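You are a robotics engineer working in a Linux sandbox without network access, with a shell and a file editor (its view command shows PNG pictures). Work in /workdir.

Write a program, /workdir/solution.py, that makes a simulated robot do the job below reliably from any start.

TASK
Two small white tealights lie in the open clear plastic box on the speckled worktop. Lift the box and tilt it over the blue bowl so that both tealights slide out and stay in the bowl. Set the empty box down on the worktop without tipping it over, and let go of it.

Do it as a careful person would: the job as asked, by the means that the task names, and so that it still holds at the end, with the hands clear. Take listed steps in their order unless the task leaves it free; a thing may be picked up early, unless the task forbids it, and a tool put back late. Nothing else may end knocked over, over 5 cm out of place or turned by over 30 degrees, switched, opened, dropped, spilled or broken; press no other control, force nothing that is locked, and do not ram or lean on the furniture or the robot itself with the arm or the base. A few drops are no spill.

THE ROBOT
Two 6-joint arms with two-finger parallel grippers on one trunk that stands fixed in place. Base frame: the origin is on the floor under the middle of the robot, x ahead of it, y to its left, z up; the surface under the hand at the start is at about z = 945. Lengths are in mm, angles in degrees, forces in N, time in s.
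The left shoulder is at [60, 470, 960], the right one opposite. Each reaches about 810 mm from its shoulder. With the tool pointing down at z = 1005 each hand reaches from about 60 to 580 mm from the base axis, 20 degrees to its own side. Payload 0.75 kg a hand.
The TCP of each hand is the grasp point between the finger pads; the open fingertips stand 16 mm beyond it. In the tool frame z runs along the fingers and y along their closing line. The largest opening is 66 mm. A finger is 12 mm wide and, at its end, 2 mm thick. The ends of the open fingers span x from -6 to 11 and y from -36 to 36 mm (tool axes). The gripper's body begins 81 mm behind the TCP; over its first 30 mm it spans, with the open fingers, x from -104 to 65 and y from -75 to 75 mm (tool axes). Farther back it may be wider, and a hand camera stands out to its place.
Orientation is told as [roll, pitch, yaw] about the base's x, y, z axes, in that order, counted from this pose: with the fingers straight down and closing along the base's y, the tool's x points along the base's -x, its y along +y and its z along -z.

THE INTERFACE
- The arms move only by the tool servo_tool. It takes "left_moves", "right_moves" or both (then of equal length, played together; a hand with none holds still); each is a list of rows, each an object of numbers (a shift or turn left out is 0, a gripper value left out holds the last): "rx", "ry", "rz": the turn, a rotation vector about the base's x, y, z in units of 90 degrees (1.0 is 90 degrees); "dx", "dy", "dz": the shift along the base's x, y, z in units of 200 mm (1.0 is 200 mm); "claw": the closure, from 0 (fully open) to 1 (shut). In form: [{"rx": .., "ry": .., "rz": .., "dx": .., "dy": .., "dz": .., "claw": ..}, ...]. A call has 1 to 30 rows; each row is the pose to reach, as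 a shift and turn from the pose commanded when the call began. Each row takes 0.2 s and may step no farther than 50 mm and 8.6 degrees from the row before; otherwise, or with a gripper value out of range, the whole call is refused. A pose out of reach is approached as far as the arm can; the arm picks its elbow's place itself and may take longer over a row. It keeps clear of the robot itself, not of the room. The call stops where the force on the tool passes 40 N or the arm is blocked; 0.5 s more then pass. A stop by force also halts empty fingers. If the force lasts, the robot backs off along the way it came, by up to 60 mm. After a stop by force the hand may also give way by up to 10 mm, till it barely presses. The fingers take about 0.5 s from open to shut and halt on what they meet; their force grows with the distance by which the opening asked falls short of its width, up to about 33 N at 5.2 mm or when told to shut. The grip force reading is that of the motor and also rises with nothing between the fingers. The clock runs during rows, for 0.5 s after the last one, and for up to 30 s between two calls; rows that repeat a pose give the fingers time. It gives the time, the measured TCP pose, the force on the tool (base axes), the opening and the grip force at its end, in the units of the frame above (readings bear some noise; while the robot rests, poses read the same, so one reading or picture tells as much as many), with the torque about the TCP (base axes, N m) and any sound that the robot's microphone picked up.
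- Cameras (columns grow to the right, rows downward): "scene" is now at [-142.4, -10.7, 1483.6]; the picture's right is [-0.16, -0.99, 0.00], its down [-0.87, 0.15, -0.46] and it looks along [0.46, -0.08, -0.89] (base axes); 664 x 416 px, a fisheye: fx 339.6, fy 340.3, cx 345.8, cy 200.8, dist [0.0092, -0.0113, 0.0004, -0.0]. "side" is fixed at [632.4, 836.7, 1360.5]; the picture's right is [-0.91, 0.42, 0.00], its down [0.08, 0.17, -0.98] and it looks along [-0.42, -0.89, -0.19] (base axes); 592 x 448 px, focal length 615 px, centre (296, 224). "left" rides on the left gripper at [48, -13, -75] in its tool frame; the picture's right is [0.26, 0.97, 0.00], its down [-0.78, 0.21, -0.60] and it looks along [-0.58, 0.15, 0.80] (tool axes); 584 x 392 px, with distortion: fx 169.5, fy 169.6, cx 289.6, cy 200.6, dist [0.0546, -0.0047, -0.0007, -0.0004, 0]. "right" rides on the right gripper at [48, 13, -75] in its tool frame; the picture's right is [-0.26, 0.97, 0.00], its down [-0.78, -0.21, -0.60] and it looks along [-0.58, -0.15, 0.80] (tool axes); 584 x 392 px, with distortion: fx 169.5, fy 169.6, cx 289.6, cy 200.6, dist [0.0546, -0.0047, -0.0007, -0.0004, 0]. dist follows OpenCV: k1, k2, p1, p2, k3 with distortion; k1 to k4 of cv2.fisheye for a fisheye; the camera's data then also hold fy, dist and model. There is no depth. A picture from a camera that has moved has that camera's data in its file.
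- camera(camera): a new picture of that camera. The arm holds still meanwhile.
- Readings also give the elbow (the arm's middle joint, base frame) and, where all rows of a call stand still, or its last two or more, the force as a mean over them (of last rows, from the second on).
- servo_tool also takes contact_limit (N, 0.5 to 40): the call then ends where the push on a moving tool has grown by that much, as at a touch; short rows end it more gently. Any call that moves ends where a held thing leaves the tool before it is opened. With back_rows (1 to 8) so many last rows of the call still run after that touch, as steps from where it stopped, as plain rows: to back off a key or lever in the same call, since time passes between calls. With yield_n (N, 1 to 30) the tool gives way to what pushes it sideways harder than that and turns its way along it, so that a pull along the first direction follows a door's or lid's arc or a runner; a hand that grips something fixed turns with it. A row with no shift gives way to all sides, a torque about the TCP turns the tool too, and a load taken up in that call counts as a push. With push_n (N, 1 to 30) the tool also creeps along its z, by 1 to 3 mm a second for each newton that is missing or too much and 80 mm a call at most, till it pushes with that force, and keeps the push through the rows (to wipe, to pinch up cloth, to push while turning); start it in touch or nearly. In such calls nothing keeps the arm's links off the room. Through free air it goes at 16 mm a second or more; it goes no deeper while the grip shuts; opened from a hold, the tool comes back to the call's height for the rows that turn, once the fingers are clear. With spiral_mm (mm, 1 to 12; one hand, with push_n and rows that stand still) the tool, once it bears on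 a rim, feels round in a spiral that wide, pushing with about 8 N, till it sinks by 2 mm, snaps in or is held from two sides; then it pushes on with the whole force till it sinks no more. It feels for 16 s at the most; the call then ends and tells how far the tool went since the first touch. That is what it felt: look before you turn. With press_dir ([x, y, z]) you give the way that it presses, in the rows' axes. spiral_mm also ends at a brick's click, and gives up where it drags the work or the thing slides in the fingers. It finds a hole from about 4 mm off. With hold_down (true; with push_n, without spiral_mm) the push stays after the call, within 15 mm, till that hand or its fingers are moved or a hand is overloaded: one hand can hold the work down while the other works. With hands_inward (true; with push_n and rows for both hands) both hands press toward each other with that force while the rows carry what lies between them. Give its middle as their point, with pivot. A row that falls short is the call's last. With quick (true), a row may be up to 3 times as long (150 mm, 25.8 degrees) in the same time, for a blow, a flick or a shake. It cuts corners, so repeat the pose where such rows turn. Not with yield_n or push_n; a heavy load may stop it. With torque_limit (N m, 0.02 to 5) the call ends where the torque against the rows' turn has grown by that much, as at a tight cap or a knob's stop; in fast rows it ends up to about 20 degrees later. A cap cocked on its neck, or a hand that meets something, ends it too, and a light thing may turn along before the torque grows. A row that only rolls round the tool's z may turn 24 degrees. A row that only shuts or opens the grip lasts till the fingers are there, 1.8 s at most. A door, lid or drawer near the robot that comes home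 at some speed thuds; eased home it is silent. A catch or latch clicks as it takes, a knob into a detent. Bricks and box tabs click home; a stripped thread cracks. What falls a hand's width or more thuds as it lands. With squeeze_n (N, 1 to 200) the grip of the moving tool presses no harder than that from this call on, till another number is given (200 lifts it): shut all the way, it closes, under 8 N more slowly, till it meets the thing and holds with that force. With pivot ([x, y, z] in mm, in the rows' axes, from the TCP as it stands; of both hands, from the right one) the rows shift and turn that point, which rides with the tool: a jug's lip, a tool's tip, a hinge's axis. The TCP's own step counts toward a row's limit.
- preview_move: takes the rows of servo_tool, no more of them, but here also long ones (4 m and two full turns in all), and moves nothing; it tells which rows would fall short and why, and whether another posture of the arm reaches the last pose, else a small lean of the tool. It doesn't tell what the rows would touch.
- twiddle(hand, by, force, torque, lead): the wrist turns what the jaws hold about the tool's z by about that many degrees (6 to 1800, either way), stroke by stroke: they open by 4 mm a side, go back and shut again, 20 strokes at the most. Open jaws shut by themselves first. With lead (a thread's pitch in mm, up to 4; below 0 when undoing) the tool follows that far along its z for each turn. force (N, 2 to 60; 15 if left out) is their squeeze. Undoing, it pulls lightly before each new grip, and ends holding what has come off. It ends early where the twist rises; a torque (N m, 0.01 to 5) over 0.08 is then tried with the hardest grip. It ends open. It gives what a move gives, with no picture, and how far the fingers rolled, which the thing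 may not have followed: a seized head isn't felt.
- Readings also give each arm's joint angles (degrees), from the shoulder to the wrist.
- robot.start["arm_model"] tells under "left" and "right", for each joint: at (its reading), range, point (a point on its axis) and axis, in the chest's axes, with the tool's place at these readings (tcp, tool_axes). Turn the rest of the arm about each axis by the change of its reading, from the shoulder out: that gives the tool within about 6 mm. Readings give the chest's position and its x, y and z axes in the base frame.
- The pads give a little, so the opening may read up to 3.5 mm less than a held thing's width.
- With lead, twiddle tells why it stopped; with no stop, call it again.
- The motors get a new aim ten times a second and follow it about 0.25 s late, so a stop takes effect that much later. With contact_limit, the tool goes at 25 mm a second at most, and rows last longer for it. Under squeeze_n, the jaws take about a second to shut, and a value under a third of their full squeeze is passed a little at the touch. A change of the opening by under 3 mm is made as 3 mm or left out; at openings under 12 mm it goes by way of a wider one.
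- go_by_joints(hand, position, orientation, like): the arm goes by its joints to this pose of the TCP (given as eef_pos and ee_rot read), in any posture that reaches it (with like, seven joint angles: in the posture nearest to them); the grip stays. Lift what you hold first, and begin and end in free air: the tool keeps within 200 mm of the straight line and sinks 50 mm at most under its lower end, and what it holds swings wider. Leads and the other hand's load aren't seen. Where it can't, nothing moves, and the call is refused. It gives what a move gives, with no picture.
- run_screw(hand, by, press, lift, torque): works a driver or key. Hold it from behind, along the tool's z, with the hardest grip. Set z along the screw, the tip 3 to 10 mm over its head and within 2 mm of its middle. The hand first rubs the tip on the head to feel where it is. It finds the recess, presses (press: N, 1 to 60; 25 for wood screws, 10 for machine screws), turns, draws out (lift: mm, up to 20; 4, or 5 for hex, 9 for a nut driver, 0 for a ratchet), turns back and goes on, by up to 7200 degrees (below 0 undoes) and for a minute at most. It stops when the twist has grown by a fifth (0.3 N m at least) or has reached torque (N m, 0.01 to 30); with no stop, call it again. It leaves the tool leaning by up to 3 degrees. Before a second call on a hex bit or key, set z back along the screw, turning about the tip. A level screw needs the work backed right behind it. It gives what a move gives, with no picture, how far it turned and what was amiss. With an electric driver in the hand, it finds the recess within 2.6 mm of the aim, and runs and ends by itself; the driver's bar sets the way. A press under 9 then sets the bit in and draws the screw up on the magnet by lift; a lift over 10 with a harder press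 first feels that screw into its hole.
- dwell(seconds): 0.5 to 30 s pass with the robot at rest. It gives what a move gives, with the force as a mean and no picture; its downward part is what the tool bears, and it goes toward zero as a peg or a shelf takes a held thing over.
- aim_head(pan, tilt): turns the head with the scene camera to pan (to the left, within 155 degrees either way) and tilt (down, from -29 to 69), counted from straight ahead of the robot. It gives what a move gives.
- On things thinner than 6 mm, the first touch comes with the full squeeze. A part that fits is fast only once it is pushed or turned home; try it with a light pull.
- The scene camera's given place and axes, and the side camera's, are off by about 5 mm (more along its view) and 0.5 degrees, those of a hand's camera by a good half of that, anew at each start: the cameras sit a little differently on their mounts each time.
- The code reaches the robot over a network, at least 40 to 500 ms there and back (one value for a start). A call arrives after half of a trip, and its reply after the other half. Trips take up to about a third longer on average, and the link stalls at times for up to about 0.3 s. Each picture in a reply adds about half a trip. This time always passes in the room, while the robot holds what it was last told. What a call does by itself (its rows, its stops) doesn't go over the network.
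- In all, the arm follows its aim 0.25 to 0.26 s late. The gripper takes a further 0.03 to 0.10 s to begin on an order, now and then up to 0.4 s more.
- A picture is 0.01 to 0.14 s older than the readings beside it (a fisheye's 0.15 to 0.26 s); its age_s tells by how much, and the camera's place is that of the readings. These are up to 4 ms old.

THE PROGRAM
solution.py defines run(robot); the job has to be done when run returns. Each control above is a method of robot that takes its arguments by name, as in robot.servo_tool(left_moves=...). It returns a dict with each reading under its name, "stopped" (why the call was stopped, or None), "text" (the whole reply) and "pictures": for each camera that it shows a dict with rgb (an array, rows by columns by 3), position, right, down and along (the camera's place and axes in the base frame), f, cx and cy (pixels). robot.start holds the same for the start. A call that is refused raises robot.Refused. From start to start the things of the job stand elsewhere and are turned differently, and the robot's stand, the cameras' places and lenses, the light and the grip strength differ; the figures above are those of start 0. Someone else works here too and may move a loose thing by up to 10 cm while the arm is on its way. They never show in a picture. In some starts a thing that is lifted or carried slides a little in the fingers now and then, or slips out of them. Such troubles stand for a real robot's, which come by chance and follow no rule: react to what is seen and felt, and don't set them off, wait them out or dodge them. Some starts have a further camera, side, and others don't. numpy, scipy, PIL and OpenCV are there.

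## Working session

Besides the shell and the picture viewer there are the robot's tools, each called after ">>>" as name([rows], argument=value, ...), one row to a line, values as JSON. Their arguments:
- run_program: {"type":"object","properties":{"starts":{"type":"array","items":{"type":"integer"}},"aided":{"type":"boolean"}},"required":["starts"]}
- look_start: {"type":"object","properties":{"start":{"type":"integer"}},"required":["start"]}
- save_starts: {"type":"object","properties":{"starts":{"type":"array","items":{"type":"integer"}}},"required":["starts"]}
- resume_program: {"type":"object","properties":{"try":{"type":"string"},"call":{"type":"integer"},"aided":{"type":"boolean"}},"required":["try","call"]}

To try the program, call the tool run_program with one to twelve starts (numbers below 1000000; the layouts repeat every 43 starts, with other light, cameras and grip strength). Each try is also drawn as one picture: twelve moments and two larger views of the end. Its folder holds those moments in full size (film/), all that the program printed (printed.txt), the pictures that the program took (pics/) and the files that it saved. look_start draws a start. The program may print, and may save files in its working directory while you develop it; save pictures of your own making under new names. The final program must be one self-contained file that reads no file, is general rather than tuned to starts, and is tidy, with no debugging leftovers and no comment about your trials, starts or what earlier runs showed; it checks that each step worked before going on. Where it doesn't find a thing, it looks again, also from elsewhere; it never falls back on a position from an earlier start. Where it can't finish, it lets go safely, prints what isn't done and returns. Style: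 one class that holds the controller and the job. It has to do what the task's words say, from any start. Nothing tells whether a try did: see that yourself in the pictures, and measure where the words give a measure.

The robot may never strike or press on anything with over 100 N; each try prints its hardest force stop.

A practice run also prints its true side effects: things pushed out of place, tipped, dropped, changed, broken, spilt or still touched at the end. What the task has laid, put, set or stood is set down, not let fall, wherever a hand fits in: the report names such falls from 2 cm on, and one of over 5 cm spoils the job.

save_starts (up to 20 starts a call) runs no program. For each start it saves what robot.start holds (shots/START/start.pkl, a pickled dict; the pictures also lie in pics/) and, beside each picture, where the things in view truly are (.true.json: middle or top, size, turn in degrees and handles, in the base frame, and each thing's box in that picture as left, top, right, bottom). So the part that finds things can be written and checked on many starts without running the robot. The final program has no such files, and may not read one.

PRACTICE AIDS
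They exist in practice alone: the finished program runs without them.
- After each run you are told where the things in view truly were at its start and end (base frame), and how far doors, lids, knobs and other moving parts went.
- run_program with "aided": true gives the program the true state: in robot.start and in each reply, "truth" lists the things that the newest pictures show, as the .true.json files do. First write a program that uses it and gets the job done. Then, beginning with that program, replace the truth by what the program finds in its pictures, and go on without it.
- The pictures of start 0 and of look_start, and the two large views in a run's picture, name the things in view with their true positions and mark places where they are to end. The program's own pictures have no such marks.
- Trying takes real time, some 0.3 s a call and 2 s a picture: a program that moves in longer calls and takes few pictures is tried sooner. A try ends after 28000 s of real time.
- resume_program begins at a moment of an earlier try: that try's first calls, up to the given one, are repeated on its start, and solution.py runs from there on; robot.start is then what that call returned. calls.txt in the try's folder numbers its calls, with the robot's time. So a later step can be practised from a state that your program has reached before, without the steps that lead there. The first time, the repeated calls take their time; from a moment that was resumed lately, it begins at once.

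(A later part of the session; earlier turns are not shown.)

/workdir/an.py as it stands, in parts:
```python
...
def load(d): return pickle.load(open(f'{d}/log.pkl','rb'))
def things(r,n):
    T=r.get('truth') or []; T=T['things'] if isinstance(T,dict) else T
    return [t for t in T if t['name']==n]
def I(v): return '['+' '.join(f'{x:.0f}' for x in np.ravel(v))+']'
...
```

>>> run_program(starts=[218,220,221,222,224,226,229,241,245,247,248,249], aided=true)

```text
start 218: the program ran to its end; ended at 184 s after 80 calls; force stops 0; side effects: none; picture: runs/012_start218/film.png
truly, at the start (base frame, mm): food box middle [490.0, 27.0, 975.0], turned 180.0 degrees; cereal bowl middle [402.0, -126.0, 979.0], turned -2.0 degrees; tealight middle [520.0, 27.0, 957.0], turned 90.0 degrees; tealight middle [460.0, 27.0, 957.0], turned 90.0 degrees; jug mixer plug middle [420.0, -678.0, 1100.0], turned -180.0 degrees; mixer dial middle [479.0, -480.0, 989.0], turned to 0.0 degrees (shut 0.0, open 90.0); front large ring knob middle [340.0, 490.0, 872.0], turned to 0.0 degrees (shut 0.0, open 150.0); jug mixer cord middle [473.0, -634.0, 972.0]; front small ring knob middle [340.0, 375.0, 872.0], turned to 0.0 degrees (shut 0.0, open 150.0); mixer jug middle [618.0, -420.0, 1129.0], turned -90.0 degrees; back small ring knob middle [340.0, 260.0, 872.0], turned to 0.0 degrees (shut 0.0, open 150.0); mixer lid middle [670.0, -420.0, 1260.0], turned -90.0 degrees; jug mixer middle [644.0, -420.0, 1101.0], turned -90.0 degrees; oven mode dial middle [334.0, 472.0, 755.0], turned to 0.0 degrees (shut 0.0, open 270.0); back large ring knob middle [340.0, 145.0, 872.0], turned to 0.0 degrees (shut 0.0, open 150.0)
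truly, at the end (base frame, mm): food box middle [451.0, 11.0, 975.0], turned 174.0 degrees; cereal bowl middle [399.0, -132.0, 979.0], turned 0.0 degrees; tealight middle [408.0, -121.0, 961.0], turned 130.0 degrees; tealight middle [395.0, -160.0, 968.0], turned -77.0 degrees; jug mixer plug middle [420.0, -678.0, 1100.0], turned -180.0 degrees; mixer dial middle [479.0, -480.0, 989.0], turned to 0.0 degrees (shut 0.0, open 90.0); front large ring knob middle [340.0, 490.0, 872.0], turned to 0.0 degrees (shut 0.0, open 150.0); jug mixer cord middle [473.0, -634.0, 972.0]; front small ring knob middle [340.0, 375.0, 872.0], turned to 0.0 degrees (shut 0.0, open 150.0); mixer jug middle [618.0, -420.0, 1129.0], turned -90.0 degrees; back small ring knob middle [340.0, 260.0, 872.0], turned to 0.0 degrees (shut 0.0, open 150.0); mixer lid middle [670.0, -420.0, 1260.0], turned -90.0 degrees; oven mode dial middle [334.0, 472.0, 755.0], turned to 0.0 degrees (shut 0.0, open 270.0); jug mixer middle [644.0, -420.0, 1101.0], turned -90.0 degrees; back large ring knob middle [340.0, 145.0, 872.0], turned to 0.0 degrees (shut 0.0, open 150.0)
truly, parts that move: mixer dial turns from 0 (shut) to 90 (open) degrees: 0 at the start, 0 to 0 on the way, 0 at the end; front large ring knob turns from 0 (shut) to 150 (open) degrees: 0 at the start, 0 to 0 on the way, 0 at the end; front small ring knob turns from 0 (shut) to 150 (open) degrees: 0 at the start, 0 to 0 on the way, 0 at the end; back small ring knob turns from 0 (shut) to 150 (open) degrees: 0 at the start, 0 to 0 on the way, 0 at the end; oven mode dial turns from 0 (shut) to 270 (open) degrees: 0 at the start, 0 to 0 on the way, 0 at the end; back large ring knob turns from 0 (shut) to 150 (open) degrees: 0 at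 the start, 0 to 0 on the way, 0 at the end; oven temperature dial turns from 0 (shut) to 260 (open) degrees: 0 at the start, 0 to 0 on the way, 0 at the end; top corner unit drawer slides from 0 (shut) to 475 (open) mm: 0 at the start, 0 to 0 on the way, 0 at the end
Done.

start 220: the program ran to its end; ended at 125 s after 47 calls; force stops 0; side effects: none; picture: runs/012_start220/film.png
truly, at the start (base frame, mm): food box middle [477.0, -10.0, 976.0], turned 108.0 degrees; cereal bowl middle [476.0, -225.0, 979.0], turned 39.0 degrees; tealight middle [486.0, -39.0, 958.0], turned 18.0 degrees; tealight middle [468.0, 19.0, 959.0], turned 18.0 degrees; mixer dial middle [529.0, -530.0, 989.0], turned to 0.0 degrees (shut 0.0, open 90.0); front large ring knob middle [390.0, 440.0, 872.0], turned to 0.0 degrees (shut 0.0, open 150.0); jug mixer plug middle [470.0, -728.0, 1100.0], turned -180.0 degrees; front small ring knob middle [390.0, 325.0, 872.0], turned to 0.0 degrees (shut 0.0, open 150.0); jug mixer cord middle [523.0, -684.0, 972.0]; mixer jug middle [668.0, -470.0, 1129.0], turned -90.0 degrees; back small ring knob middle [390.0, 210.0, 872.0], turned to 0.0 degrees (shut 0.0, open 150.0); oven mode dial middle [384.0, 423.0, 755.0], turned to 0.0 degrees (shut 0.0, open 270.0); mixer lid middle [720.0, -470.0, 1260.0], turned -90.0 degrees; jug mixer middle [694.0, -470.0, 1101.0], turned -90.0 degrees
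truly, at the end (base frame, mm): food box middle [495.0, -19.0, 975.0], turned 109.0 degrees; cereal bowl middle [476.0, -225.0, 979.0], turned 39.0 degrees; tealight middle [508.0, -226.0, 969.0], turned 28.0 degrees; tealight middle [462.0, -221.0, 961.0], turned -151.0 degrees; mixer dial middle [529.0, -530.0, 989.0], turned to 0.0 degrees (shut 0.0, open 90.0); front large ring knob middle [390.0, 440.0, 872.0], turned to 0.0 degrees (shut 0.0, open 150.0); jug mixer plug middle [470.0, -728.0, 1100.0], turned -180.0 degrees; front small ring knob middle [390.0, 325.0, 872.0], turned to 0.0 degrees (shut 0.0, open 150.0); jug mixer cord middle [523.0, -684.0, 972.0]; mixer jug middle [668.0, -470.0, 1129.0], turned -90.0 degrees; back small ring knob middle [390.0, 210.0, 872.0], turned to 0.0 degrees (shut 0.0, open 150.0); oven mode dial middle [384.0, 423.0, 755.0], turned to 0.0 degrees (shut 0.0, open 270.0); mixer lid middle [720.0, -470.0, 1260.0], turned -90.0 degrees
truly, parts that move: mixer dial turns from 0 (shut) to 90 (open) degrees: 0 at the start, 0 to 0 on the way, 0 at the end; front large ring knob turns from 0 (shut) to 150 (open) degrees: 0 at the start, 0 to 0 on the way, 0 at the end; front small ring knob turns from 0 (shut) to 150 (open) degrees: 0 at the start, 0 to 0 on the way, 0 at the end; back small ring knob turns from 0 (shut) to 150 (open) degrees: 0 at the start, 0 to 0 on the way, 0 at the end; oven mode dial turns from 0 (shut) to 270 (open) degrees: 0 at the start, 0 to 0 on the way, 0 at the end; back large ring knob turns from 0 (shut) to 150 (open) degrees: 0 at the start, 0 to 0 on the way, 0 at the end; oven temperature dial turns from 0 (shut) to 260 (open) degrees: 0 at the start, 0 to 0 on the way, 0 at the end; top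 corner unit drawer slides from 0 (shut) to 475 (open) mm: 0 at the start, 0 to 0 on the way, 0 at the end
Done.

start 221: the program ran to its end; ended at 107 s after 46 calls; force stops 0; side effects: none; picture: runs/012_start221/film.png
truly, at the start (base frame, mm): food box middle [471.0, 36.0, 975.0], turned 46.0 degrees; cereal bowl middle [561.0, -169.0, 979.0], turned -81.0 degrees; tealight middle [450.0, 14.0, 957.0], turned -44.0 degrees; tealight middle [492.0, 58.0, 957.0], turned -44.0 degrees; jug mixer plug middle [470.0, -678.0, 1100.0], turned -180.0 degrees; mixer dial middle [529.0, -480.0, 989.0], turned to 0.0 degrees (shut 0.0, open 90.0); front large ring knob middle [390.0, 490.0, 872.0], turned to 0.0 degrees (shut 0.0, open 150.0); front small ring knob middle [390.0, 375.0, 872.0], turned to 0.0 degrees (shut 0.0, open 150.0); jug mixer cord middle [523.0, -634.0, 972.0]; back small ring knob middle [390.0, 260.0, 872.0], turned to 0.0 degrees (shut 0.0, open 150.0); mixer jug middle [668.0, -420.0, 1129.0], turned -90.0 degrees; oven mode dial middle [384.0, 472.0, 755.0], turned to 0.0 degrees (shut 0.0, open 270.0); mixer lid middle [720.0, -420.0, 1260.0], turned -90.0 degrees; back large ring knob middle [390.0, 145.0, 872.0], turned to 0.0 degrees (shut 0.0, open 150.0)
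truly, at the end (base frame, mm): food box middle [471.0, 21.0, 975.0], turned 32.0 degrees; cereal bowl middle [561.0, -169.0, 979.0], turned -81.0 degrees; tealight middle [539.0, -163.0, 966.0], turned 94.0 degrees; tealight middle [578.0, -156.0, 966.0], turned 120.0 degrees; jug mixer plug middle [470.0, -678.0, 1100.0], turned -180.0 degrees; mixer dial middle [529.0, -480.0, 989.0], turned to 0.0 degrees (shut 0.0, open 90.0); front large ring knob middle [390.0, 490.0, 872.0], turned to 0.0 degrees (shut 0.0, open 150.0); front small ring knob middle [390.0, 375.0, 872.0], turned to 0.0 degrees (shut 0.0, open 150.0); jug mixer cord middle [523.0, -634.0, 972.0]; back small ring knob middle [390.0, 260.0, 872.0], turned to 0.0 degrees (shut 0.0, open 150.0); mixer jug middle [668.0, -420.0, 1129.0], turned -90.0 degrees; oven mode dial middle [384.0, 472.0, 755.0], turned to 0.0 degrees (shut 0.0, open 270.0); mixer lid middle [720.0, -420.0, 1260.0], turned -90.0 degrees; back large ring knob middle [390.0, 145.0, 872.0], turned to 0.0 degrees (shut 0.0, open 150.0)
truly, parts that move: mixer dial turns from 0 (shut) to 90 (open) degrees: 0 at the start, 0 to 0 on the way, 0 at the end; front large ring knob turns from 0 (shut) to 150 (open) degrees: 0 at the start, 0 to 0 on the way, 0 at the end; front small ring knob turns from 0 (shut) to 150 (open) degrees: 0 at the start, 0 to 0 on the way, 0 at the end; back small ring knob turns from 0 (shut) to 150 (open) degrees: 0 at the start, 0 to 0 on the way, 0 at the end; oven mode dial turns from 0 (shut) to 270 (open) degrees: 0 at the start, 0 to 0 on the way, 0 at the end; back large ring knob turns from 0 (shut) to 150 (open) degrees: 0 at the start, 0 to 0 on the way, 0 at the end; oven temperature dial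 turns from 0 (shut) to 260 (open) degrees: 0 at the start, 0 to 0 on the way, 0 at the end
Done.

start 222: the program ran to its end; ended at 121 s after 46 calls; force stops 0; side effects: none; picture: runs/012_start222/film.png
truly, at the start (base frame, mm): food box middle [369.0, 0.0, 975.0], turned -178.0 degrees; cereal bowl middle [416.0, -206.0, 979.0], turned 88.0 degrees; tealight middle [399.0, 1.0, 957.0], turned 92.0 degrees; tealight middle [339.0, -1.0, 957.0], turned 92.0 degrees; mixer dial middle [429.0, -530.0, 989.0], turned to 0.0 degrees (shut 0.0, open 90.0); jug mixer plug middle [370.0, -728.0, 1100.0], turned -180.0 degrees; mixer jug middle [568.0, -470.0, 1129.0], turned -90.0 degrees; front large ring knob middle [290.0, 440.0, 872.0], turned to 0.0 degrees (shut 0.0, open 150.0); jug mixer cord middle [423.0, -684.0, 972.0]; mixer lid middle [620.0, -470.0, 1260.0], turned -90.0 degrees; front small ring knob middle [290.0, 325.0, 872.0], turned to 0.0 degrees (shut 0.0, open 150.0); jug mixer middle [594.0, -470.0, 1101.0], turned -90.0 degrees; back small ring knob middle [290.0, 210.0, 872.0], turned to 0.0 degrees (shut 0.0, open 150.0); oven mode dial middle [284.0, 423.0, 755.0], turned to 0.0 degrees (shut 0.0, open 270.0); top corner unit drawer middle [524.0, -400.0, 814.0], slid to 0.0 (shut 0.0, open 475.0)
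truly, at the end (base frame, mm): food box middle [376.0, -24.0, 975.0], turned 179.0 degrees; cereal bowl middle [416.0, -206.0, 979.0], turned 88.0 degrees; tealight middle [438.0, -195.0, 966.0], turned -72.0 degrees; tealight middle [396.0, -199.0, 972.0], turned -50.0 degrees; mixer dial middle [429.0, -530.0, 989.0], turned to 0.0 degrees (shut 0.0, open 90.0); jug mixer plug middle [370.0, -728.0, 1100.0], turned -180.0 degrees; mixer jug middle [568.0, -470.0, 1129.0], turned -90.0 degrees; front large ring knob middle [290.0, 440.0, 872.0], turned to 0.0 degrees (shut 0.0, open 150.0); jug mixer cord middle [423.0, -684.0, 972.0]; front small ring knob middle [290.0, 325.0, 872.0], turned to 0.0 degrees (shut 0.0, open 150.0); mixer lid middle [620.0, -470.0, 1260.0], turned -90.0 degrees; jug mixer middle [594.0, -470.0, 1101.0], turned -90.0 degrees; back small ring knob middle [290.0, 210.0, 872.0], turned to 0.0 degrees (shut 0.0, open 150.0); oven mode dial middle [284.0, 423.0, 755.0], turned to 0.0 degrees (shut 0.0, open 270.0); top corner unit drawer middle [524.0, -400.0, 814.0], slid to 0.0 (shut 0.0, open 475.0)
truly, parts that move: mixer dial turns from 0 (shut) to 90 (open) degrees: 0 at the start, 0 to 0 on the way, 0 at the end; front large ring knob turns from 0 (shut) to 150 (open) degrees: 0 at the start, 0 to 0 on the way, 0 at the end; front small ring knob turns from 0 (shut) to 150 (open) degrees: 0 at the start, 0 to 0 on the way, 0 at the end; back small ring knob turns from 0 (shut) to 150 (open) degrees: 0 at the start, 0 to 0 on the way, 0 at the end; oven mode dial turns from 0 (shut) to 270 (open) degrees: 0 at the start, 0 to 0 on the way, 0 at the end; top corner unit drawer slides from 0 (shut) to 475 (open) mm: 0 at the start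, 0 to 0 on the way, 0 at the end; back large ring knob turns from 0 (shut) to 150 (open) degrees: 0 at the start, 0 to 0 on the way, 0 at the end; oven temperature dial turns from 0 (shut) to 260 (open) degrees: 0 at the start, 0 to 0 on the way, 0 at the end
Done.

start 224: the program ran to its end; ended at 99 s after 43 calls; force stops 0; side effects: none; picture: runs/012_start224/film.png
truly, at the start (base frame, mm): food box middle [501.0, -44.0, 975.0], turned 17.0 degrees; cereal bowl middle [521.0, -230.0, 979.0], turned 67.0 degrees; tealight middle [472.0, -53.0, 957.0], turned -73.0 degrees; tealight middle [530.0, -35.0, 957.0], turned -73.0 degrees; mixer dial middle [529.0, -530.0, 989.0], turned to 0.0 degrees (shut 0.0, open 90.0); front large ring knob middle [390.0, 440.0, 872.0], turned to 0.0 degrees (shut 0.0, open 150.0); jug mixer plug middle [470.0, -728.0, 1100.0], turned -180.0 degrees; front small ring knob middle [390.0, 325.0, 872.0], turned to 0.0 degrees (shut 0.0, open 150.0); jug mixer cord middle [523.0, -684.0, 972.0]; mixer jug middle [668.0, -470.0, 1129.0], turned -90.0 degrees; back small ring knob middle [390.0, 210.0, 872.0], turned to 0.0 degrees (shut 0.0, open 150.0); mixer lid middle [720.0, -470.0, 1260.0], turned -90.0 degrees; oven mode dial middle [384.0, 423.0, 755.0], turned to 0.0 degrees (shut 0.0, open 270.0); jug mixer middle [694.0, -470.0, 1101.0], turned -90.0 degrees
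truly, at the end (base frame, mm): food box middle [504.0, -49.0, 975.0], turned 2.0 degrees; cereal bowl middle [521.0, -230.0, 979.0], turned 67.0 degrees; tealight middle [507.0, -226.0, 961.0], turned -2.0 degrees; tealight middle [545.0, -238.0, 967.0], turned -146.0 degrees; mixer dial middle [529.0, -530.0, 989.0], turned to 0.0 degrees (shut 0.0, open 90.0); front large ring knob middle [390.0, 440.0, 872.0], turned to 0.0 degrees (shut 0.0, open 150.0); jug mixer plug middle [470.0, -728.0, 1100.0], turned -180.0 degrees; front small ring knob middle [390.0, 325.0, 872.0], turned to 0.0 degrees (shut 0.0, open 150.0); jug mixer cord middle [523.0, -684.0, 972.0]; mixer jug middle [668.0, -470.0, 1129.0], turned -90.0 degrees; back small ring knob middle [390.0, 210.0, 872.0], turned to 0.0 degrees (shut 0.0, open 150.0); oven mode dial middle [384.0, 423.0, 755.0], turned to 0.0 degrees (shut 0.0, open 270.0); mixer lid middle [720.0, -470.0, 1260.0], turned -90.0 degrees
truly, parts that move: mixer dial turns from 0 (shut) to 90 (open) degrees: 0 at the start, 0 to 0 on the way, 0 at the end; front large ring knob turns from 0 (shut) to 150 (open) degrees: 0 at the start, 0 to 0 on the way, 0 at the end; front small ring knob turns from 0 (shut) to 150 (open) degrees: 0 at the start, 0 to 0 on the way, 0 at the end; back small ring knob turns from 0 (shut) to 150 (open) degrees: 0 at the start, 0 to 0 on the way, 0 at the end; oven mode dial turns from 0 (shut) to 270 (open) degrees: 0 at the start, 0 to 0 on the way, 0 at the end; back large ring knob turns from 0 (shut) to 150 (open) degrees: 0 at the start, 0 to 0 on the way, 0 at the end; oven temperature dial turns from 0 (shut) to 260 (open) degrees: 0 at the start, 0 to 0 on the way, 0 at the end; top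 corner unit drawer slides from 0 (shut) to 475 (open) mm: 0 at the start, 0 to 0 on the way, 0 at the end
Done.

start 226: the program ran to its end; ended at 108 s after 44 calls; force stops 0; side effects: none; picture: runs/012_start226/film.png
truly, at the start (base frame, mm): food box middle [372.0, 19.0, 975.0], turned 90.0 degrees; cereal bowl middle [464.0, -184.0, 979.0], turned -99.0 degrees; tealight middle [372.0, -11.0, 957.0], turned 0.0 degrees; tealight middle [372.0, 49.0, 957.0], turned 0.0 degrees; mixer dial middle [429.0, -480.0, 989.0], turned to 0.0 degrees (shut 0.0, open 90.0); jug mixer plug middle [370.0, -678.0, 1100.0], turned -180.0 degrees; jug mixer cord middle [423.0, -634.0, 972.0]; mixer jug middle [568.0, -420.0, 1129.0], turned -90.0 degrees; front large ring knob middle [290.0, 490.0, 872.0], turned to 0.0 degrees (shut 0.0, open 150.0); front small ring knob middle [290.0, 375.0, 872.0], turned to 0.0 degrees (shut 0.0, open 150.0); mixer lid middle [620.0, -420.0, 1260.0], turned -90.0 degrees; back small ring knob middle [290.0, 260.0, 872.0], turned to 0.0 degrees (shut 0.0, open 150.0); jug mixer middle [594.0, -420.0, 1101.0], turned -90.0 degrees; oven mode dial middle [284.0, 472.0, 755.0], turned to 0.0 degrees (shut 0.0, open 270.0); top corner unit drawer middle [524.0, -350.0, 814.0], slid to 0.0 (shut 0.0, open 475.0); back large ring knob middle [290.0, 145.0, 872.0], turned to 0.0 degrees (shut 0.0, open 150.0)
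truly, at the end (base frame, mm): food box middle [374.0, 14.0, 975.0], turned 88.0 degrees; cereal bowl middle [464.0, -184.0, 979.0], turned -99.0 degrees; tealight middle [438.0, -190.0, 968.0], turned 26.0 degrees; tealight middle [477.0, -190.0, 961.0], turned -179.0 degrees; mixer dial middle [429.0, -480.0, 989.0], turned to 0.0 degrees (shut 0.0, open 90.0); jug mixer plug middle [370.0, -678.0, 1100.0], turned -180.0 degrees; jug mixer cord middle [423.0, -634.0, 972.0]; front large ring knob middle [290.0, 490.0, 872.0], turned to 0.0 degrees (shut 0.0, open 150.0); mixer jug middle [568.0, -420.0, 1129.0], turned -90.0 degrees; front small ring knob middle [290.0, 375.0, 872.0], turned to 0.0 degrees (shut 0.0, open 150.0); mixer lid middle [620.0, -420.0, 1260.0], turned -90.0 degrees; back small ring knob middle [290.0, 260.0, 872.0], turned to 0.0 degrees (shut 0.0, open 150.0); jug mixer middle [594.0, -420.0, 1101.0], turned -90.0 degrees; oven mode dial middle [284.0, 472.0, 755.0], turned to 0.0 degrees (shut 0.0, open 270.0); back large ring knob middle [290.0, 145.0, 872.0], turned to 0.0 degrees (shut 0.0, open 150.0); top corner unit drawer middle [524.0, -350.0, 814.0], slid to 0.0 (shut 0.0, open 475.0)
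truly, parts that move: mixer dial turns from 0 (shut) to 90 (open) degrees: 0 at the start, 0 to 0 on the way, 0 at the end; front large ring knob turns from 0 (shut) to 150 (open) degrees: 0 at the start, 0 to 0 on the way, 0 at the end; front small ring knob turns from 0 (shut) to 150 (open) degrees: 0 at the start, 0 to 0 on the way, 0 at the end; back small ring knob turns from 0 (shut) to 150 (open) degrees: 0 at the start, 0 to 0 on the way, 0 at the end; oven mode dial turns from 0 (shut) to 270 (open) degrees: 0 at the start, 0 to 0 on the way, 0 at the end; top corner unit drawer slides from 0 (shut) to 475 (open) mm: 0 at the start, 0 to 0 on the way, 0 at the end; back large ring knob turns from 0 (shut) to 150 (open) degrees: 0 at the start, 0 to 0 on the way, 0 at the end; oven temperature dial turns from 0 (shut) to 260 (open) degrees: 0 at the start, 0 to 0 on the way, 0 at the end
Done.

start 229: the program ran to its end; ended at 113 s after 46 calls; force stops 0; side effects: none; picture: runs/012_start229/film.png
truly, at the start (base frame, mm): food box middle [397.0, 14.0, 975.0], turned -2.0 degrees; cereal bowl middle [415.0, -166.0, 979.0], turned -73.0 degrees; tealight middle [367.0, 15.0, 957.0], turned -92.0 degrees; tealight middle [427.0, 13.0, 957.0], turned -92.0 degrees; jug mixer plug middle [420.0, -678.0, 1100.0], turned -180.0 degrees; mixer dial middle [479.0, -480.0, 989.0], turned to 0.0 degrees (shut 0.0, open 90.0); front large ring knob middle [340.0, 490.0, 872.0], turned to 0.0 degrees (shut 0.0, open 150.0); front small ring knob middle [340.0, 375.0, 872.0], turned to 0.0 degrees (shut 0.0, open 150.0); jug mixer cord middle [473.0, -634.0, 972.0]; mixer jug middle [618.0, -420.0, 1129.0], turned -90.0 degrees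; back small ring knob middle [340.0, 260.0, 872.0], turned to 0.0 degrees (shut 0.0, open 150.0); mixer lid middle [670.0, -420.0, 1260.0], turned -90.0 degrees; jug mixer middle [644.0, -420.0, 1101.0], turned -90.0 degrees; oven mode dial middle [334.0, 472.0, 755.0], turned to 0.0 degrees (shut 0.0, open 270.0); back large ring knob middle [340.0, 145.0, 872.0], turned to 0.0 degrees (shut 0.0, open 150.0)
truly, at the end (base frame, mm): food box middle [398.0, 4.0, 975.0], turned -2.0 degrees; cereal bowl middle [415.0, -166.0, 979.0], turned -73.0 degrees; tealight middle [409.0, -176.0, 972.0], turned 38.0 degrees; tealight middle [405.0, -140.0, 968.0], turned 0.0 degrees; jug mixer plug middle [420.0, -678.0, 1100.0], turned -180.0 degrees; mixer dial middle [479.0, -480.0, 989.0], turned to 0.0 degrees (shut 0.0, open 90.0); front large ring knob middle [340.0, 490.0, 872.0], turned to 0.0 degrees (shut 0.0, open 150.0); front small ring knob middle [340.0, 375.0, 872.0], turned to 0.0 degrees (shut 0.0, open 150.0); jug mixer cord middle [473.0, -634.0, 972.0]; mixer jug middle [618.0, -420.0, 1129.0], turned -90.0 degrees; back small ring knob middle [340.0, 260.0, 872.0], turned to 0.0 degrees (shut 0.0, open 150.0); mixer lid middle [670.0, -420.0, 1260.0], turned -90.0 degrees; oven mode dial middle [334.0, 472.0, 755.0], turned to 0.0 degrees (shut 0.0, open 270.0); jug mixer middle [644.0, -420.0, 1101.0], turned -90.0 degrees; back large ring knob middle [340.0, 145.0, 872.0], turned to 0.0 degrees (shut 0.0, open 150.0)
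truly, parts that move: mixer dial turns from 0 (shut) to 90 (open) degrees: 0 at the start, 0 to 0 on the way, 0 at the end; front large ring knob turns from 0 (shut) to 150 (open) degrees: 0 at the start, 0 to 0 on the way, 0 at the end; front small ring knob turns from 0 (shut) to 150 (open) degrees: 0 at the start, 0 to 0 on the way, 0 at the end; back small ring knob turns from 0 (shut) to 150 (open) degrees: 0 at the start, 0 to 0 on the way, 0 at the end; oven mode dial turns from 0 (shut) to 270 (open) degrees: 0 at the start, 0 to 0 on the way, 0 at the end; back large ring knob turns from 0 (shut) to 150 (open) degrees: 0 at the start, 0 to 0 on the way, 0 at the end; oven temperature dial turns from 0 (shut) to 260 (open) degrees: 0 at the start, 0 to 0 on the way, 0 at the end; top corner unit drawer slides from 0 (shut) to 475 (open) mm: 0 at the start, 0 to 0 on the way, 0 at the end
Done.

start 241: the program ran to its end; ended at 102 s after 45 calls; force stops 0; side effects: none; picture: runs/012_start241/film.png
truly, at the start (base frame, mm): food box middle [478.0, -14.0, 975.0], turned -77.0 degrees; cereal bowl middle [460.0, -200.0, 979.0], turned -90.0 degrees; tealight middle [471.0, 15.0, 957.0], turned -167.0 degrees; tealight middle [485.0, -43.0, 957.0], turned -167.0 degrees; jug mixer plug middle [420.0, -678.0, 1100.0], turned -180.0 degrees; mixer dial middle [479.0, -480.0, 989.0], turned to 0.0 degrees (shut 0.0, open 90.0); front large ring knob middle [340.0, 490.0, 872.0], turned to 0.0 degrees (shut 0.0, open 150.0); front small ring knob middle [340.0, 375.0, 872.0], turned to 0.0 degrees (shut 0.0, open 150.0); jug mixer cord middle [473.0, -634.0, 972.0]; mixer jug middle [618.0, -420.0, 1129.0], turned -90.0 degrees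; back small ring knob middle [340.0, 260.0, 872.0], turned to 0.0 degrees (shut 0.0, open 150.0); mixer lid middle [670.0, -420.0, 1260.0], turned -90.0 degrees; jug mixer middle [644.0, -420.0, 1101.0], turned -90.0 degrees; oven mode dial middle [334.0, 472.0, 755.0], turned to 0.0 degrees (shut 0.0, open 270.0); back large ring knob middle [340.0, 145.0, 872.0], turned to 0.0 degrees (shut 0.0, open 150.0)
truly, at the end (base frame, mm): food box middle [473.0, 3.0, 975.0], turned -76.0 degrees; cereal bowl middle [460.0, -200.0, 979.0], turned -90.0 degrees; tealight middle [440.0, -202.0, 972.0], turned -154.0 degrees; tealight middle [485.0, -202.0, 967.0], turned -67.0 degrees; jug mixer plug middle [420.0, -678.0, 1100.0], turned -180.0 degrees; mixer dial middle [479.0, -480.0, 989.0], turned to 0.0 degrees (shut 0.0, open 90.0); front large ring knob middle [340.0, 490.0, 872.0], turned to 0.0 degrees (shut 0.0, open 150.0); front small ring knob middle [340.0, 375.0, 872.0], turned to 0.0 degrees (shut 0.0, open 150.0); jug mixer cord middle [473.0, -634.0, 972.0]; mixer jug middle [618.0, -420.0, 1129.0], turned -90.0 degrees; back small ring knob middle [340.0, 260.0, 872.0], turned to 0.0 degrees (shut 0.0, open 150.0); mixer lid middle [670.0, -420.0, 1260.0], turned -90.0 degrees; oven mode dial middle [334.0, 472.0, 755.0], turned to 0.0 degrees (shut 0.0, open 270.0); jug mixer middle [644.0, -420.0, 1101.0], turned -90.0 degrees; back large ring knob middle [340.0, 145.0, 872.0], turned to 0.0 degrees (shut 0.0, open 150.0)
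truly, parts that move: mixer dial turns from 0 (shut) to 90 (open) degrees: 0 at the start, 0 to 0 on the way, 0 at the end; front large ring knob turns from 0 (shut) to 150 (open) degrees: 0 at the start, 0 to 0 on the way, 0 at the end; front small ring knob turns from 0 (shut) to 150 (open) degrees: 0 at the start, 0 to 0 on the way, 0 at the end; back small ring knob turns from 0 (shut) to 150 (open) degrees: 0 at the start, 0 to 0 on the way, 0 at the end; oven mode dial turns from 0 (shut) to 270 (open) degrees: 0 at the start, 0 to 0 on the way, 0 at the end; back large ring knob turns from 0 (shut) to 150 (open) degrees: 0 at the start, 0 to 0 on the way, 0 at the end; oven temperature dial turns from 0 (shut) to 260 (open) degrees: 0 at the start, 0 to 0 on the way, 0 at the end; top corner unit drawer slides from 0 (shut) to 475 (open) mm: 0 at the start, 0 to 0 on the way, 0 at the end
Done.

start 245: the program ran to its end; ended at 105 s after 48 calls; force stops 0; side effects: none; picture: runs/012_start245/film.png
truly, at the start (base frame, mm): food box middle [374.0, -46.0, 975.0], turned -23.0 degrees; cereal bowl middle [462.0, -224.0, 979.0], turned -1.0 degrees; tealight middle [346.0, -34.0, 957.0], turned -113.0 degrees; tealight middle [402.0, -58.0, 957.0], turned -113.0 degrees; mixer dial middle [429.0, -530.0, 989.0], turned to 0.0 degrees (shut 0.0, open 90.0); jug mixer plug middle [370.0, -728.0, 1100.0], turned -180.0 degrees; mixer jug middle [568.0, -470.0, 1129.0], turned -90.0 degrees; front large ring knob middle [290.0, 440.0, 872.0], turned to 0.0 degrees (shut 0.0, open 150.0); jug mixer cord middle [423.0, -684.0, 972.0]; mixer lid middle [620.0, -470.0, 1260.0], turned -90.0 degrees; front small ring knob middle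 [290.0, 325.0, 872.0], turned to 0.0 degrees (shut 0.0, open 150.0); jug mixer middle [594.0, -470.0, 1101.0], turned -90.0 degrees; back small ring knob middle [290.0, 210.0, 872.0], turned to 0.0 degrees (shut 0.0, open 150.0); oven mode dial middle [284.0, 423.0, 755.0], turned to 0.0 degrees (shut 0.0, open 270.0); top corner unit drawer middle [524.0, -400.0, 814.0], slid to 0.0 (shut 0.0, open 475.0)
truly, at the end (base frame, mm): food box middle [377.0, -58.0, 975.0], turned -24.0 degrees; cereal bowl middle [462.0, -224.0, 979.0], turned -1.0 degrees; tealight middle [447.0, -244.0, 973.0], turned 53.0 degrees; tealight middle [477.0, -221.0, 961.0], turned -158.0 degrees; mixer dial middle [429.0, -530.0, 989.0], turned to 0.0 degrees (shut 0.0, open 90.0); jug mixer plug middle [370.0, -728.0, 1100.0], turned -180.0 degrees; mixer jug middle [568.0, -470.0, 1129.0], turned -90.0 degrees; front large ring knob middle [290.0, 440.0, 872.0], turned to 0.0 degrees (shut 0.0, open 150.0); jug mixer cord middle [423.0, -684.0, 972.0]; mixer lid middle [620.0, -470.0, 1260.0], turned -90.0 degrees; front small ring knob middle [290.0, 325.0, 872.0], turned to 0.0 degrees (shut 0.0, open 150.0); jug mixer middle [594.0, -470.0, 1101.0], turned -90.0 degrees; back small ring knob middle [290.0, 210.0, 872.0], turned to 0.0 degrees (shut 0.0, open 150.0); oven mode dial middle [284.0, 423.0, 755.0], turned to 0.0 degrees (shut 0.0, open 270.0); top corner unit drawer middle [524.0, -400.0, 814.0], slid to 0.0 (shut 0.0, open 475.0)
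truly, parts that move: mixer dial turns from 0 (shut) to 90 (open) degrees: 0 at the start, 0 to 0 on the way, 0 at the end; front large ring knob turns from 0 (shut) to 150 (open) degrees: 0 at the start, 0 to 0 on the way, 0 at the end; front small ring knob turns from 0 (shut) to 150 (open) degrees: 0 at the start, 0 to 0 on the way, 0 at the end; back small ring knob turns from 0 (shut) to 150 (open) degrees: 0 at the start, 0 to 0 on the way, 0 at the end; oven mode dial turns from 0 (shut) to 270 (open) degrees: 0 at the start, 0 to 0 on the way, 0 at the end; top corner unit drawer slides from 0 (shut) to 475 (open) mm: 0 at the start, 0 to 0 on the way, 0 at the end; back large ring knob turns from 0 (shut) to 150 (open) degrees: 0 at the start, 0 to 0 on the way, 0 at the end; oven temperature dial turns from 0 (shut) to 260 (open) degrees: 0 at the start, 0 to 0 on the way, 0 at the end
Done.

start 247: the program ran to its end; ended at 112 s after 45 calls; force stops 0; side effects: none; picture: runs/012_start247/film.png
truly, at the start (base frame, mm): food box middle [529.0, 2.0, 975.0], turned -103.0 degrees; cereal bowl middle [560.0, -200.0, 979.0], turned -90.0 degrees; tealight middle [535.0, 31.0, 957.0], turned 168.0 degrees; tealight middle [523.0, -27.0, 957.0], turned 167.0 degrees; jug mixer plug middle [520.0, -678.0, 1100.0], turned -180.0 degrees; front large ring knob middle [440.0, 490.0, 872.0], turned to 0.0 degrees (shut 0.0, open 150.0); mixer dial middle [579.0, -480.0, 989.0], turned to 0.0 degrees (shut 0.0, open 90.0); front small ring knob middle [440.0, 375.0, 872.0], turned to 0.0 degrees (shut 0.0, open 150.0); jug mixer cord middle [573.0, -634.0, 972.0]; back small ring knob middle [440.0, 260.0, 872.0], turned to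 0.0 degrees (shut 0.0, open 150.0); oven mode dial middle [434.0, 472.0, 755.0], turned to 0.0 degrees (shut 0.0, open 270.0); mixer jug middle [718.0, -420.0, 1129.0], turned -90.0 degrees
truly, at the end (base frame, mm): food box middle [528.0, -14.0, 975.0], turned -102.0 degrees; cereal bowl middle [560.0, -200.0, 979.0], turned -90.0 degrees; tealight middle [547.0, -179.0, 967.0], turned 86.0 degrees; tealight middle [576.0, -201.0, 970.0], turned 6.0 degrees; jug mixer plug middle [520.0, -678.0, 1100.0], turned -180.0 degrees; front large ring knob middle [440.0, 490.0, 872.0], turned to 0.0 degrees (shut 0.0, open 150.0); front small ring knob middle [440.0, 375.0, 872.0], turned to 0.0 degrees (shut 0.0, open 150.0); mixer dial middle [579.0, -480.0, 989.0], turned to 0.0 degrees (shut 0.0, open 90.0); back small ring knob middle [440.0, 260.0, 872.0], turned to 0.0 degrees (shut 0.0, open 150.0); jug mixer cord middle [573.0, -634.0, 972.0]; oven mode dial middle [434.0, 472.0, 755.0], turned to 0.0 degrees (shut 0.0, open 270.0); mixer jug middle [718.0, -420.0, 1129.0], turned -90.0 degrees
truly, parts that move: front large ring knob turns from 0 (shut) to 150 (open) degrees: 0 at the start, 0 to 0 on the way, 0 at the end; mixer dial turns from 0 (shut) to 90 (open) degrees: 0 at the start, 0 to 0 on the way, 0 at the end; front small ring knob turns from 0 (shut) to 150 (open) degrees: 0 at the start, 0 to 0 on the way, 0 at the end; back small ring knob turns from 0 (shut) to 150 (open) degrees: 0 at the start, 0 to 0 on the way, 0 at the end; oven mode dial turns from 0 (shut) to 270 (open) degrees: 0 at the start, 0 to 0 on the way, 0 at the end; back large ring knob turns from 0 (shut) to 150 (open) degrees: 0 at the start, 0 to 0 on the way, 0 at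 the end; oven temperature dial turns from 0 (shut) to 260 (open) degrees: 0 at the start, 0 to 0 on the way, 0 at the end; top corner unit drawer slides from 0 (shut) to 475 (open) mm: 0 at the start, 0 to 0 on the way, 0 at the end
Done.

start 248: the program ran to its end; ended at 110 s after 45 calls; force stops 0; side effects: none; picture: runs/012_start248/film.png
truly, at the start (base frame, mm): food box middle [447.0, 39.0, 975.0], turned -141.0 degrees; cereal bowl middle [435.0, -197.0, 979.0], turned 84.0 degrees; tealight middle [470.0, 58.0, 957.0], turned 129.0 degrees; tealight middle [424.0, 20.0, 957.0], turned 129.0 degrees; jug mixer plug middle [420.0, -678.0, 1100.0], turned -180.0 degrees; mixer dial middle [479.0, -480.0, 989.0], turned to 0.0 degrees (shut 0.0, open 90.0); front large ring knob middle [340.0, 490.0, 872.0], turned to 0.0 degrees (shut 0.0, open 150.0); jug mixer cord middle [473.0, -634.0, 972.0]; front small ring knob middle [340.0, 375.0, 872.0], turned to 0.0 degrees (shut 0.0, open 150.0); mixer jug middle [618.0, -420.0, 1129.0], turned -90.0 degrees; back small ring knob middle [340.0, 260.0, 872.0], turned to 0.0 degrees (shut 0.0, open 150.0); mixer lid middle [670.0, -420.0, 1260.0], turned -90.0 degrees; jug mixer middle [644.0, -420.0, 1101.0], turned -90.0 degrees; oven mode dial middle [334.0, 472.0, 755.0], turned to 0.0 degrees (shut 0.0, open 270.0); back large ring knob middle [340.0, 145.0, 872.0], turned to 0.0 degrees (shut 0.0, open 150.0)
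truly, at the end (base frame, mm): food box middle [446.0, 38.0, 975.0], turned -143.0 degrees; cereal bowl middle [435.0, -197.0, 979.0], turned 84.0 degrees; tealight middle [454.0, -191.0, 965.0], turned 170.0 degrees; tealight middle [425.0, -218.0, 966.0], turned -131.0 degrees; jug mixer plug middle [420.0, -678.0, 1100.0], turned -180.0 degrees; mixer dial middle [479.0, -480.0, 989.0], turned to 0.0 degrees (shut 0.0, open 90.0); front large ring knob middle [340.0, 490.0, 872.0], turned to 0.0 degrees (shut 0.0, open 150.0); front small ring knob middle [340.0, 375.0, 872.0], turned to 0.0 degrees (shut 0.0, open 150.0); jug mixer cord middle [473.0, -634.0, 972.0]; mixer jug middle [618.0, -420.0, 1129.0], turned -90.0 degrees; back small ring knob middle [340.0, 260.0, 872.0], turned to 0.0 degrees (shut 0.0, open 150.0); mixer lid middle [670.0, -420.0, 1260.0], turned -90.0 degrees; oven mode dial middle [334.0, 472.0, 755.0], turned to 0.0 degrees (shut 0.0, open 270.0); jug mixer middle [644.0, -420.0, 1101.0], turned -90.0 degrees; back large ring knob middle [340.0, 145.0, 872.0], turned to 0.0 degrees (shut 0.0, open 150.0)
truly, parts that move: mixer dial turns from 0 (shut) to 90 (open) degrees: 0 at the start, 0 to 0 on the way, 0 at the end; front large ring knob turns from 0 (shut) to 150 (open) degrees: 0 at the start, 0 to 0 on the way, 0 at the end; front small ring knob turns from 0 (shut) to 150 (open) degrees: 0 at the start, 0 to 0 on the way, 0 at the end; back small ring knob turns from 0 (shut) to 150 (open) degrees: 0 at the start, 0 to 0 on the way, 0 at the end; oven mode dial turns from 0 (shut) to 270 (open) degrees: 0 at the start, 0 to 0 on the way, 0 at the end; back large ring knob turns from 0 (shut) to 150 (open) degrees: 0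 at the start, 0 to 0 on the way, 0 at the end; oven temperature dial turns from 0 (shut) to 260 (open) degrees: 0 at the start, 0 to 0 on the way, 0 at the end; top corner unit drawer slides from 0 (shut) to 475 (open) mm: 0 at the start, 0 to 0 on the way, 0 at the end
Done.

start 249: the program ran to its end; ended at 104 s after 43 calls; force stops 0; side effects: none; picture: runs/012_start249/film.png
truly, at the start (base frame, mm): food box middle [540.0, -66.0, 975.0], turned -82.0 degrees; cereal bowl middle [503.0, -295.0, 979.0], turned -8.0 degrees; tealight middle [536.0, -35.0, 957.0], turned -172.0 degrees; tealight middle [544.0, -95.0, 957.0], turned -172.0 degrees; mixer dial middle [479.0, -580.0, 989.0], turned to 0.0 degrees (shut 0.0, open 90.0); front large ring knob middle [340.0, 390.0, 872.0], turned to 0.0 degrees (shut 0.0, open 150.0); jug mixer plug middle [420.0, -778.0, 1100.0], turned -180.0 degrees; mixer jug middle [618.0, -520.0, 1129.0], turned -90.0 degrees; front small ring knob middle [340.0, 275.0, 872.0], turned to 0.0 degrees (shut 0.0, open 150.0); jug mixer cord middle [473.0, -734.0, 972.0]; mixer lid middle [670.0, -520.0, 1260.0], turned -90.0 degrees; jug mixer middle [644.0, -520.0, 1101.0], turned -90.0 degrees; oven mode dial middle [334.0, 373.0, 755.0], turned to 0.0 degrees (shut 0.0, open 270.0); back small ring knob middle [340.0, 160.0, 872.0], turned to 0.0 degrees (shut 0.0, open 150.0); top corner unit drawer middle [574.0, -450.0, 814.0], slid to 0.0 (shut 0.0, open 475.0)
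truly, at the end (base frame, mm): food box middle [538.0, -80.0, 975.0], turned -79.0 degrees; cereal bowl middle [503.0, -295.0, 979.0], turned -8.0 degrees; tealight middle [482.0, -305.0, 972.0], turned -54.0 degrees; tealight middle [518.0, -297.0, 961.0], turned -126.0 degrees; mixer dial middle [479.0, -580.0, 989.0], turned to 0.0 degrees (shut 0.0, open 90.0); front large ring knob middle [340.0, 390.0, 872.0], turned to 0.0 degrees (shut 0.0, open 150.0); jug mixer plug middle [420.0, -778.0, 1100.0], turned -180.0 degrees; mixer jug middle [618.0, -520.0, 1129.0], turned -90.0 degrees; front small ring knob middle [340.0, 275.0, 872.0], turned to 0.0 degrees (shut 0.0, open 150.0); jug mixer cord middle [473.0, -734.0, 972.0]; mixer lid middle [670.0, -520.0, 1260.0], turned -90.0 degrees; jug mixer middle [644.0, -520.0, 1101.0], turned -90.0 degrees; oven mode dial middle [334.0, 373.0, 755.0], turned to 0.0 degrees (shut 0.0, open 270.0); back small ring knob middle [340.0, 160.0, 872.0], turned to 0.0 degrees (shut 0.0, open 150.0); top corner unit drawer middle [574.0, -450.0, 814.0], slid to 0.0 (shut 0.0, open 475.0)
truly, parts that move: mixer dial turns from 0 (shut) to 90 (open) degrees: 0 at the start, 0 to 0 on the way, 0 at the end; front large ring knob turns from 0 (shut) to 150 (open) degrees: 0 at the start, 0 to 0 on the way, 0 at the end; front small ring knob turns from 0 (shut) to 150 (open) degrees: 0 at the start, 0 to 0 on the way, 0 at the end; oven mode dial turns from 0 (shut) to 270 (open) degrees: 0 at the start, 0 to 0 on the way, 0 at the end; back small ring knob turns from 0 (shut) to 150 (open) degrees: 0 at the start, 0 to 0 on the way, 0 at the end; top corner unit drawer slides from 0 (shut) to 475 (open) mm: 0 at the start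, 0 to 0 on the way, 0 at the end; back large ring knob turns from 0 (shut) to 150 (open) degrees: 0 at the start, 0 to 0 on the way, 0 at the end; oven temperature dial turns from 0 (shut) to 260 (open) degrees: 0 at the start, 0 to 0 on the way, 0 at the end
Done.
```

```bash
cd /workdir; python sm.py runs/012_*; python - <<'EOF'
from an import *
p=None
for e in load('runs/012_start218'):
    if e['k']=='camera':
        t=things(e['r'],'cereal bowl');b=things(e['r'],'food box')
        print(e['kw']['camera'],e['who'][-3:-1],t and I(t[0]['centre']),b and (I(b[0]['centre']),b[0]['yaw']))
    if e['k'] in('plan_pour','plan_turn') and e['out']: print(e['k'],e['out'].hand,round(e['out'].cost),np.round(e['out'].hold[:3,2],2).tolist(),I(e['out'].hold[:3,3]),getattr(e['out'],'downhill',None))
    if e['k']=='plan_tilt': print(I(e['out'][1]))
EOF
```

```text
218 H2.0 Pc32 Tc15 s2.4 s1.9 H2.0 Pc36 s2.4 s2.2 **bowl[-3 -6 0] h1.7(5,4) h1.3(3,1) L0.46 L0.47 L0.45 H2.1 P0.91 op2.9-3.5 F27
220 H1.9 Pc13 s1.5 s0.8 h1.4(21,10) h1.7(7,0) L0.28 H2.0 P0.95 op2.4-2.8 F32
221 H1.7 Pc15 s2.0 s1.2 h0.7(5,1) h1.1(13,4) L0.42 H2.1 P0.88 op2.4-2.8 F35
222 H2.1 Pc3 s2.3 s1.7 h1.0(6,5) h1.0(2,1) L0.29 H2.1 P0.88 op2.4-2.4 F28
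224 H1.7 Pc9 s1.9 s1.5 h1.0(8,2) h1.0(6,2) L0.31 H1.7 P0.87 op2.9-3.1 F30
226 H2.2 Pc5 s2.0 s1.6 h1.0(3,4) h0.9(2,2) L0.26 H2.2 P0.86 op2.4-3.1 F29
229 H1.9 Pc4 s2.5 s1.8 h1.3(4,3) h1.0(1,2) L0.30 H1.9 P0.87 op2.5-2.8 F33
241 H2.0 Pc19 s2.0 s2.1 h1.1(5,2) h1.1(5,2) L0.32 H2.0 P0.87 op2.7-3.1 F27
245 H2.1 Pc4 s2.4 s1.7 h1.0(5,5) h0.9(2,7) L0.30 H2.2 P0.87 op2.9-3.1 F24
247 H1.9 Pc30 T- s2.1 s2.1 h1.0(2,4) h1.1(8,2) L0.32 H1.8 P0.80 op2.3-2.8 F30
248 H2.1 Pc4 s2.0 s1.6 h0.9(9,3) h1.0(1,4) L0.29 H2.1 P0.83 op2.9-2.9 F31
249 H1.9 Pc14 s2.5 s2.0 h1.2(9,1) h1.0(3,2) L0.38 H1.9 P0.79 op3.0-3.0 F30
scene ['work', 'survey'] [402 -126 979] ('[490 27 975]', 180.0)
plan_pour right 32 [0.13, 0.34, -0.93] [-76 7 48] 52
plan_turn left 15 [0.5, -0.12, -0.86] [0 40 48] None
left ['take', 'measure_error'] [402 -126 979] ('[490 27 975]', 180.0)
scene ['take', 'measure_error'] [402 -126 979] ('[490 27 975]', 180.0)
left ['take', 'measure_error'] [402 -126 979] ('[490 27 975]', 180.0)
scene ['take', 'measure_error'] [402 -126 979] ('[490 27 975]', 180.0)
scene ['empty_box', 'take'] [402 -126 979] ('[491 26 1004]', -180.0)
scene ['empty_box', 'put'] [402 -126 979] ('[491 26 1004]', -180.0)
scene ['work', 'survey'] [402 -126 979] ('[450 25 975]', 160.0)
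plan_pour right 36 [-0.13, -0.34, -0.93] [76 -7 48] -128
right ['take', 'measure_error'] [402 -126 979] ('[450 25 975]', 160.0)
scene ['take', 'measure_error'] [402 -126 979] ('[450 25 975]', 160.0)
right ['take', 'measure_error'] [402 -126 979] ('[450 25 975]', 160.0)
scene ['take', 'measure_error'] [402 -126 979] ('[450 25 975]', 160.0)
scene ['empty_box', 'take'] [399 -132 979] ('[418 -38 1073]', 160.0)
[80 110 140 150 140 140 140 150 160 160]
scene ['empty_box', 'pour'] [399 -132 979] ('[407 -129 1092]', -108.0)
right ['empty_box', 'pour'] [399 -132 979] ('[407 -129 1092]', -108.0)
scene ['empty_box', 'pour'] [399 -132 979] ('[427 -147 1104]', -98.0)
right ['empty_box', 'pour'] [399 -132 979] ('[427 -147 1104]', -98.0)
right ['empty_box', 'pour'] [399 -132 979] ('[433 -167 1100]', -134.0)
right ['empty_box', 'pour'] [399 -132 979] ('[428 -145 1106]', -99.0)
right ['empty_box', 'pour'] [399 -132 979] ('[432 -168 1097]', -134.0)
right ['empty_box', 'pour'] [399 -132 979] ('[428 -145 1106]', -99.0)
right ['empty_box', 'pour'] [399 -132 979] ('[431 -170 1096]', -133.0)
right ['empty_box', 'pour'] [399 -132 979] ('[428 -146 1100]', -99.0)
scene ['empty_box', 'put'] [399 -132 979] ('[403 -126 1063]', -153.0)
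scene ['work', 'survey'] [399 -132 979] ('[451 11 975]', 174.0)
right ['count_poured', 'view_from_above'] [399 -132 979] ('[451 11 975]', 174.0)
```

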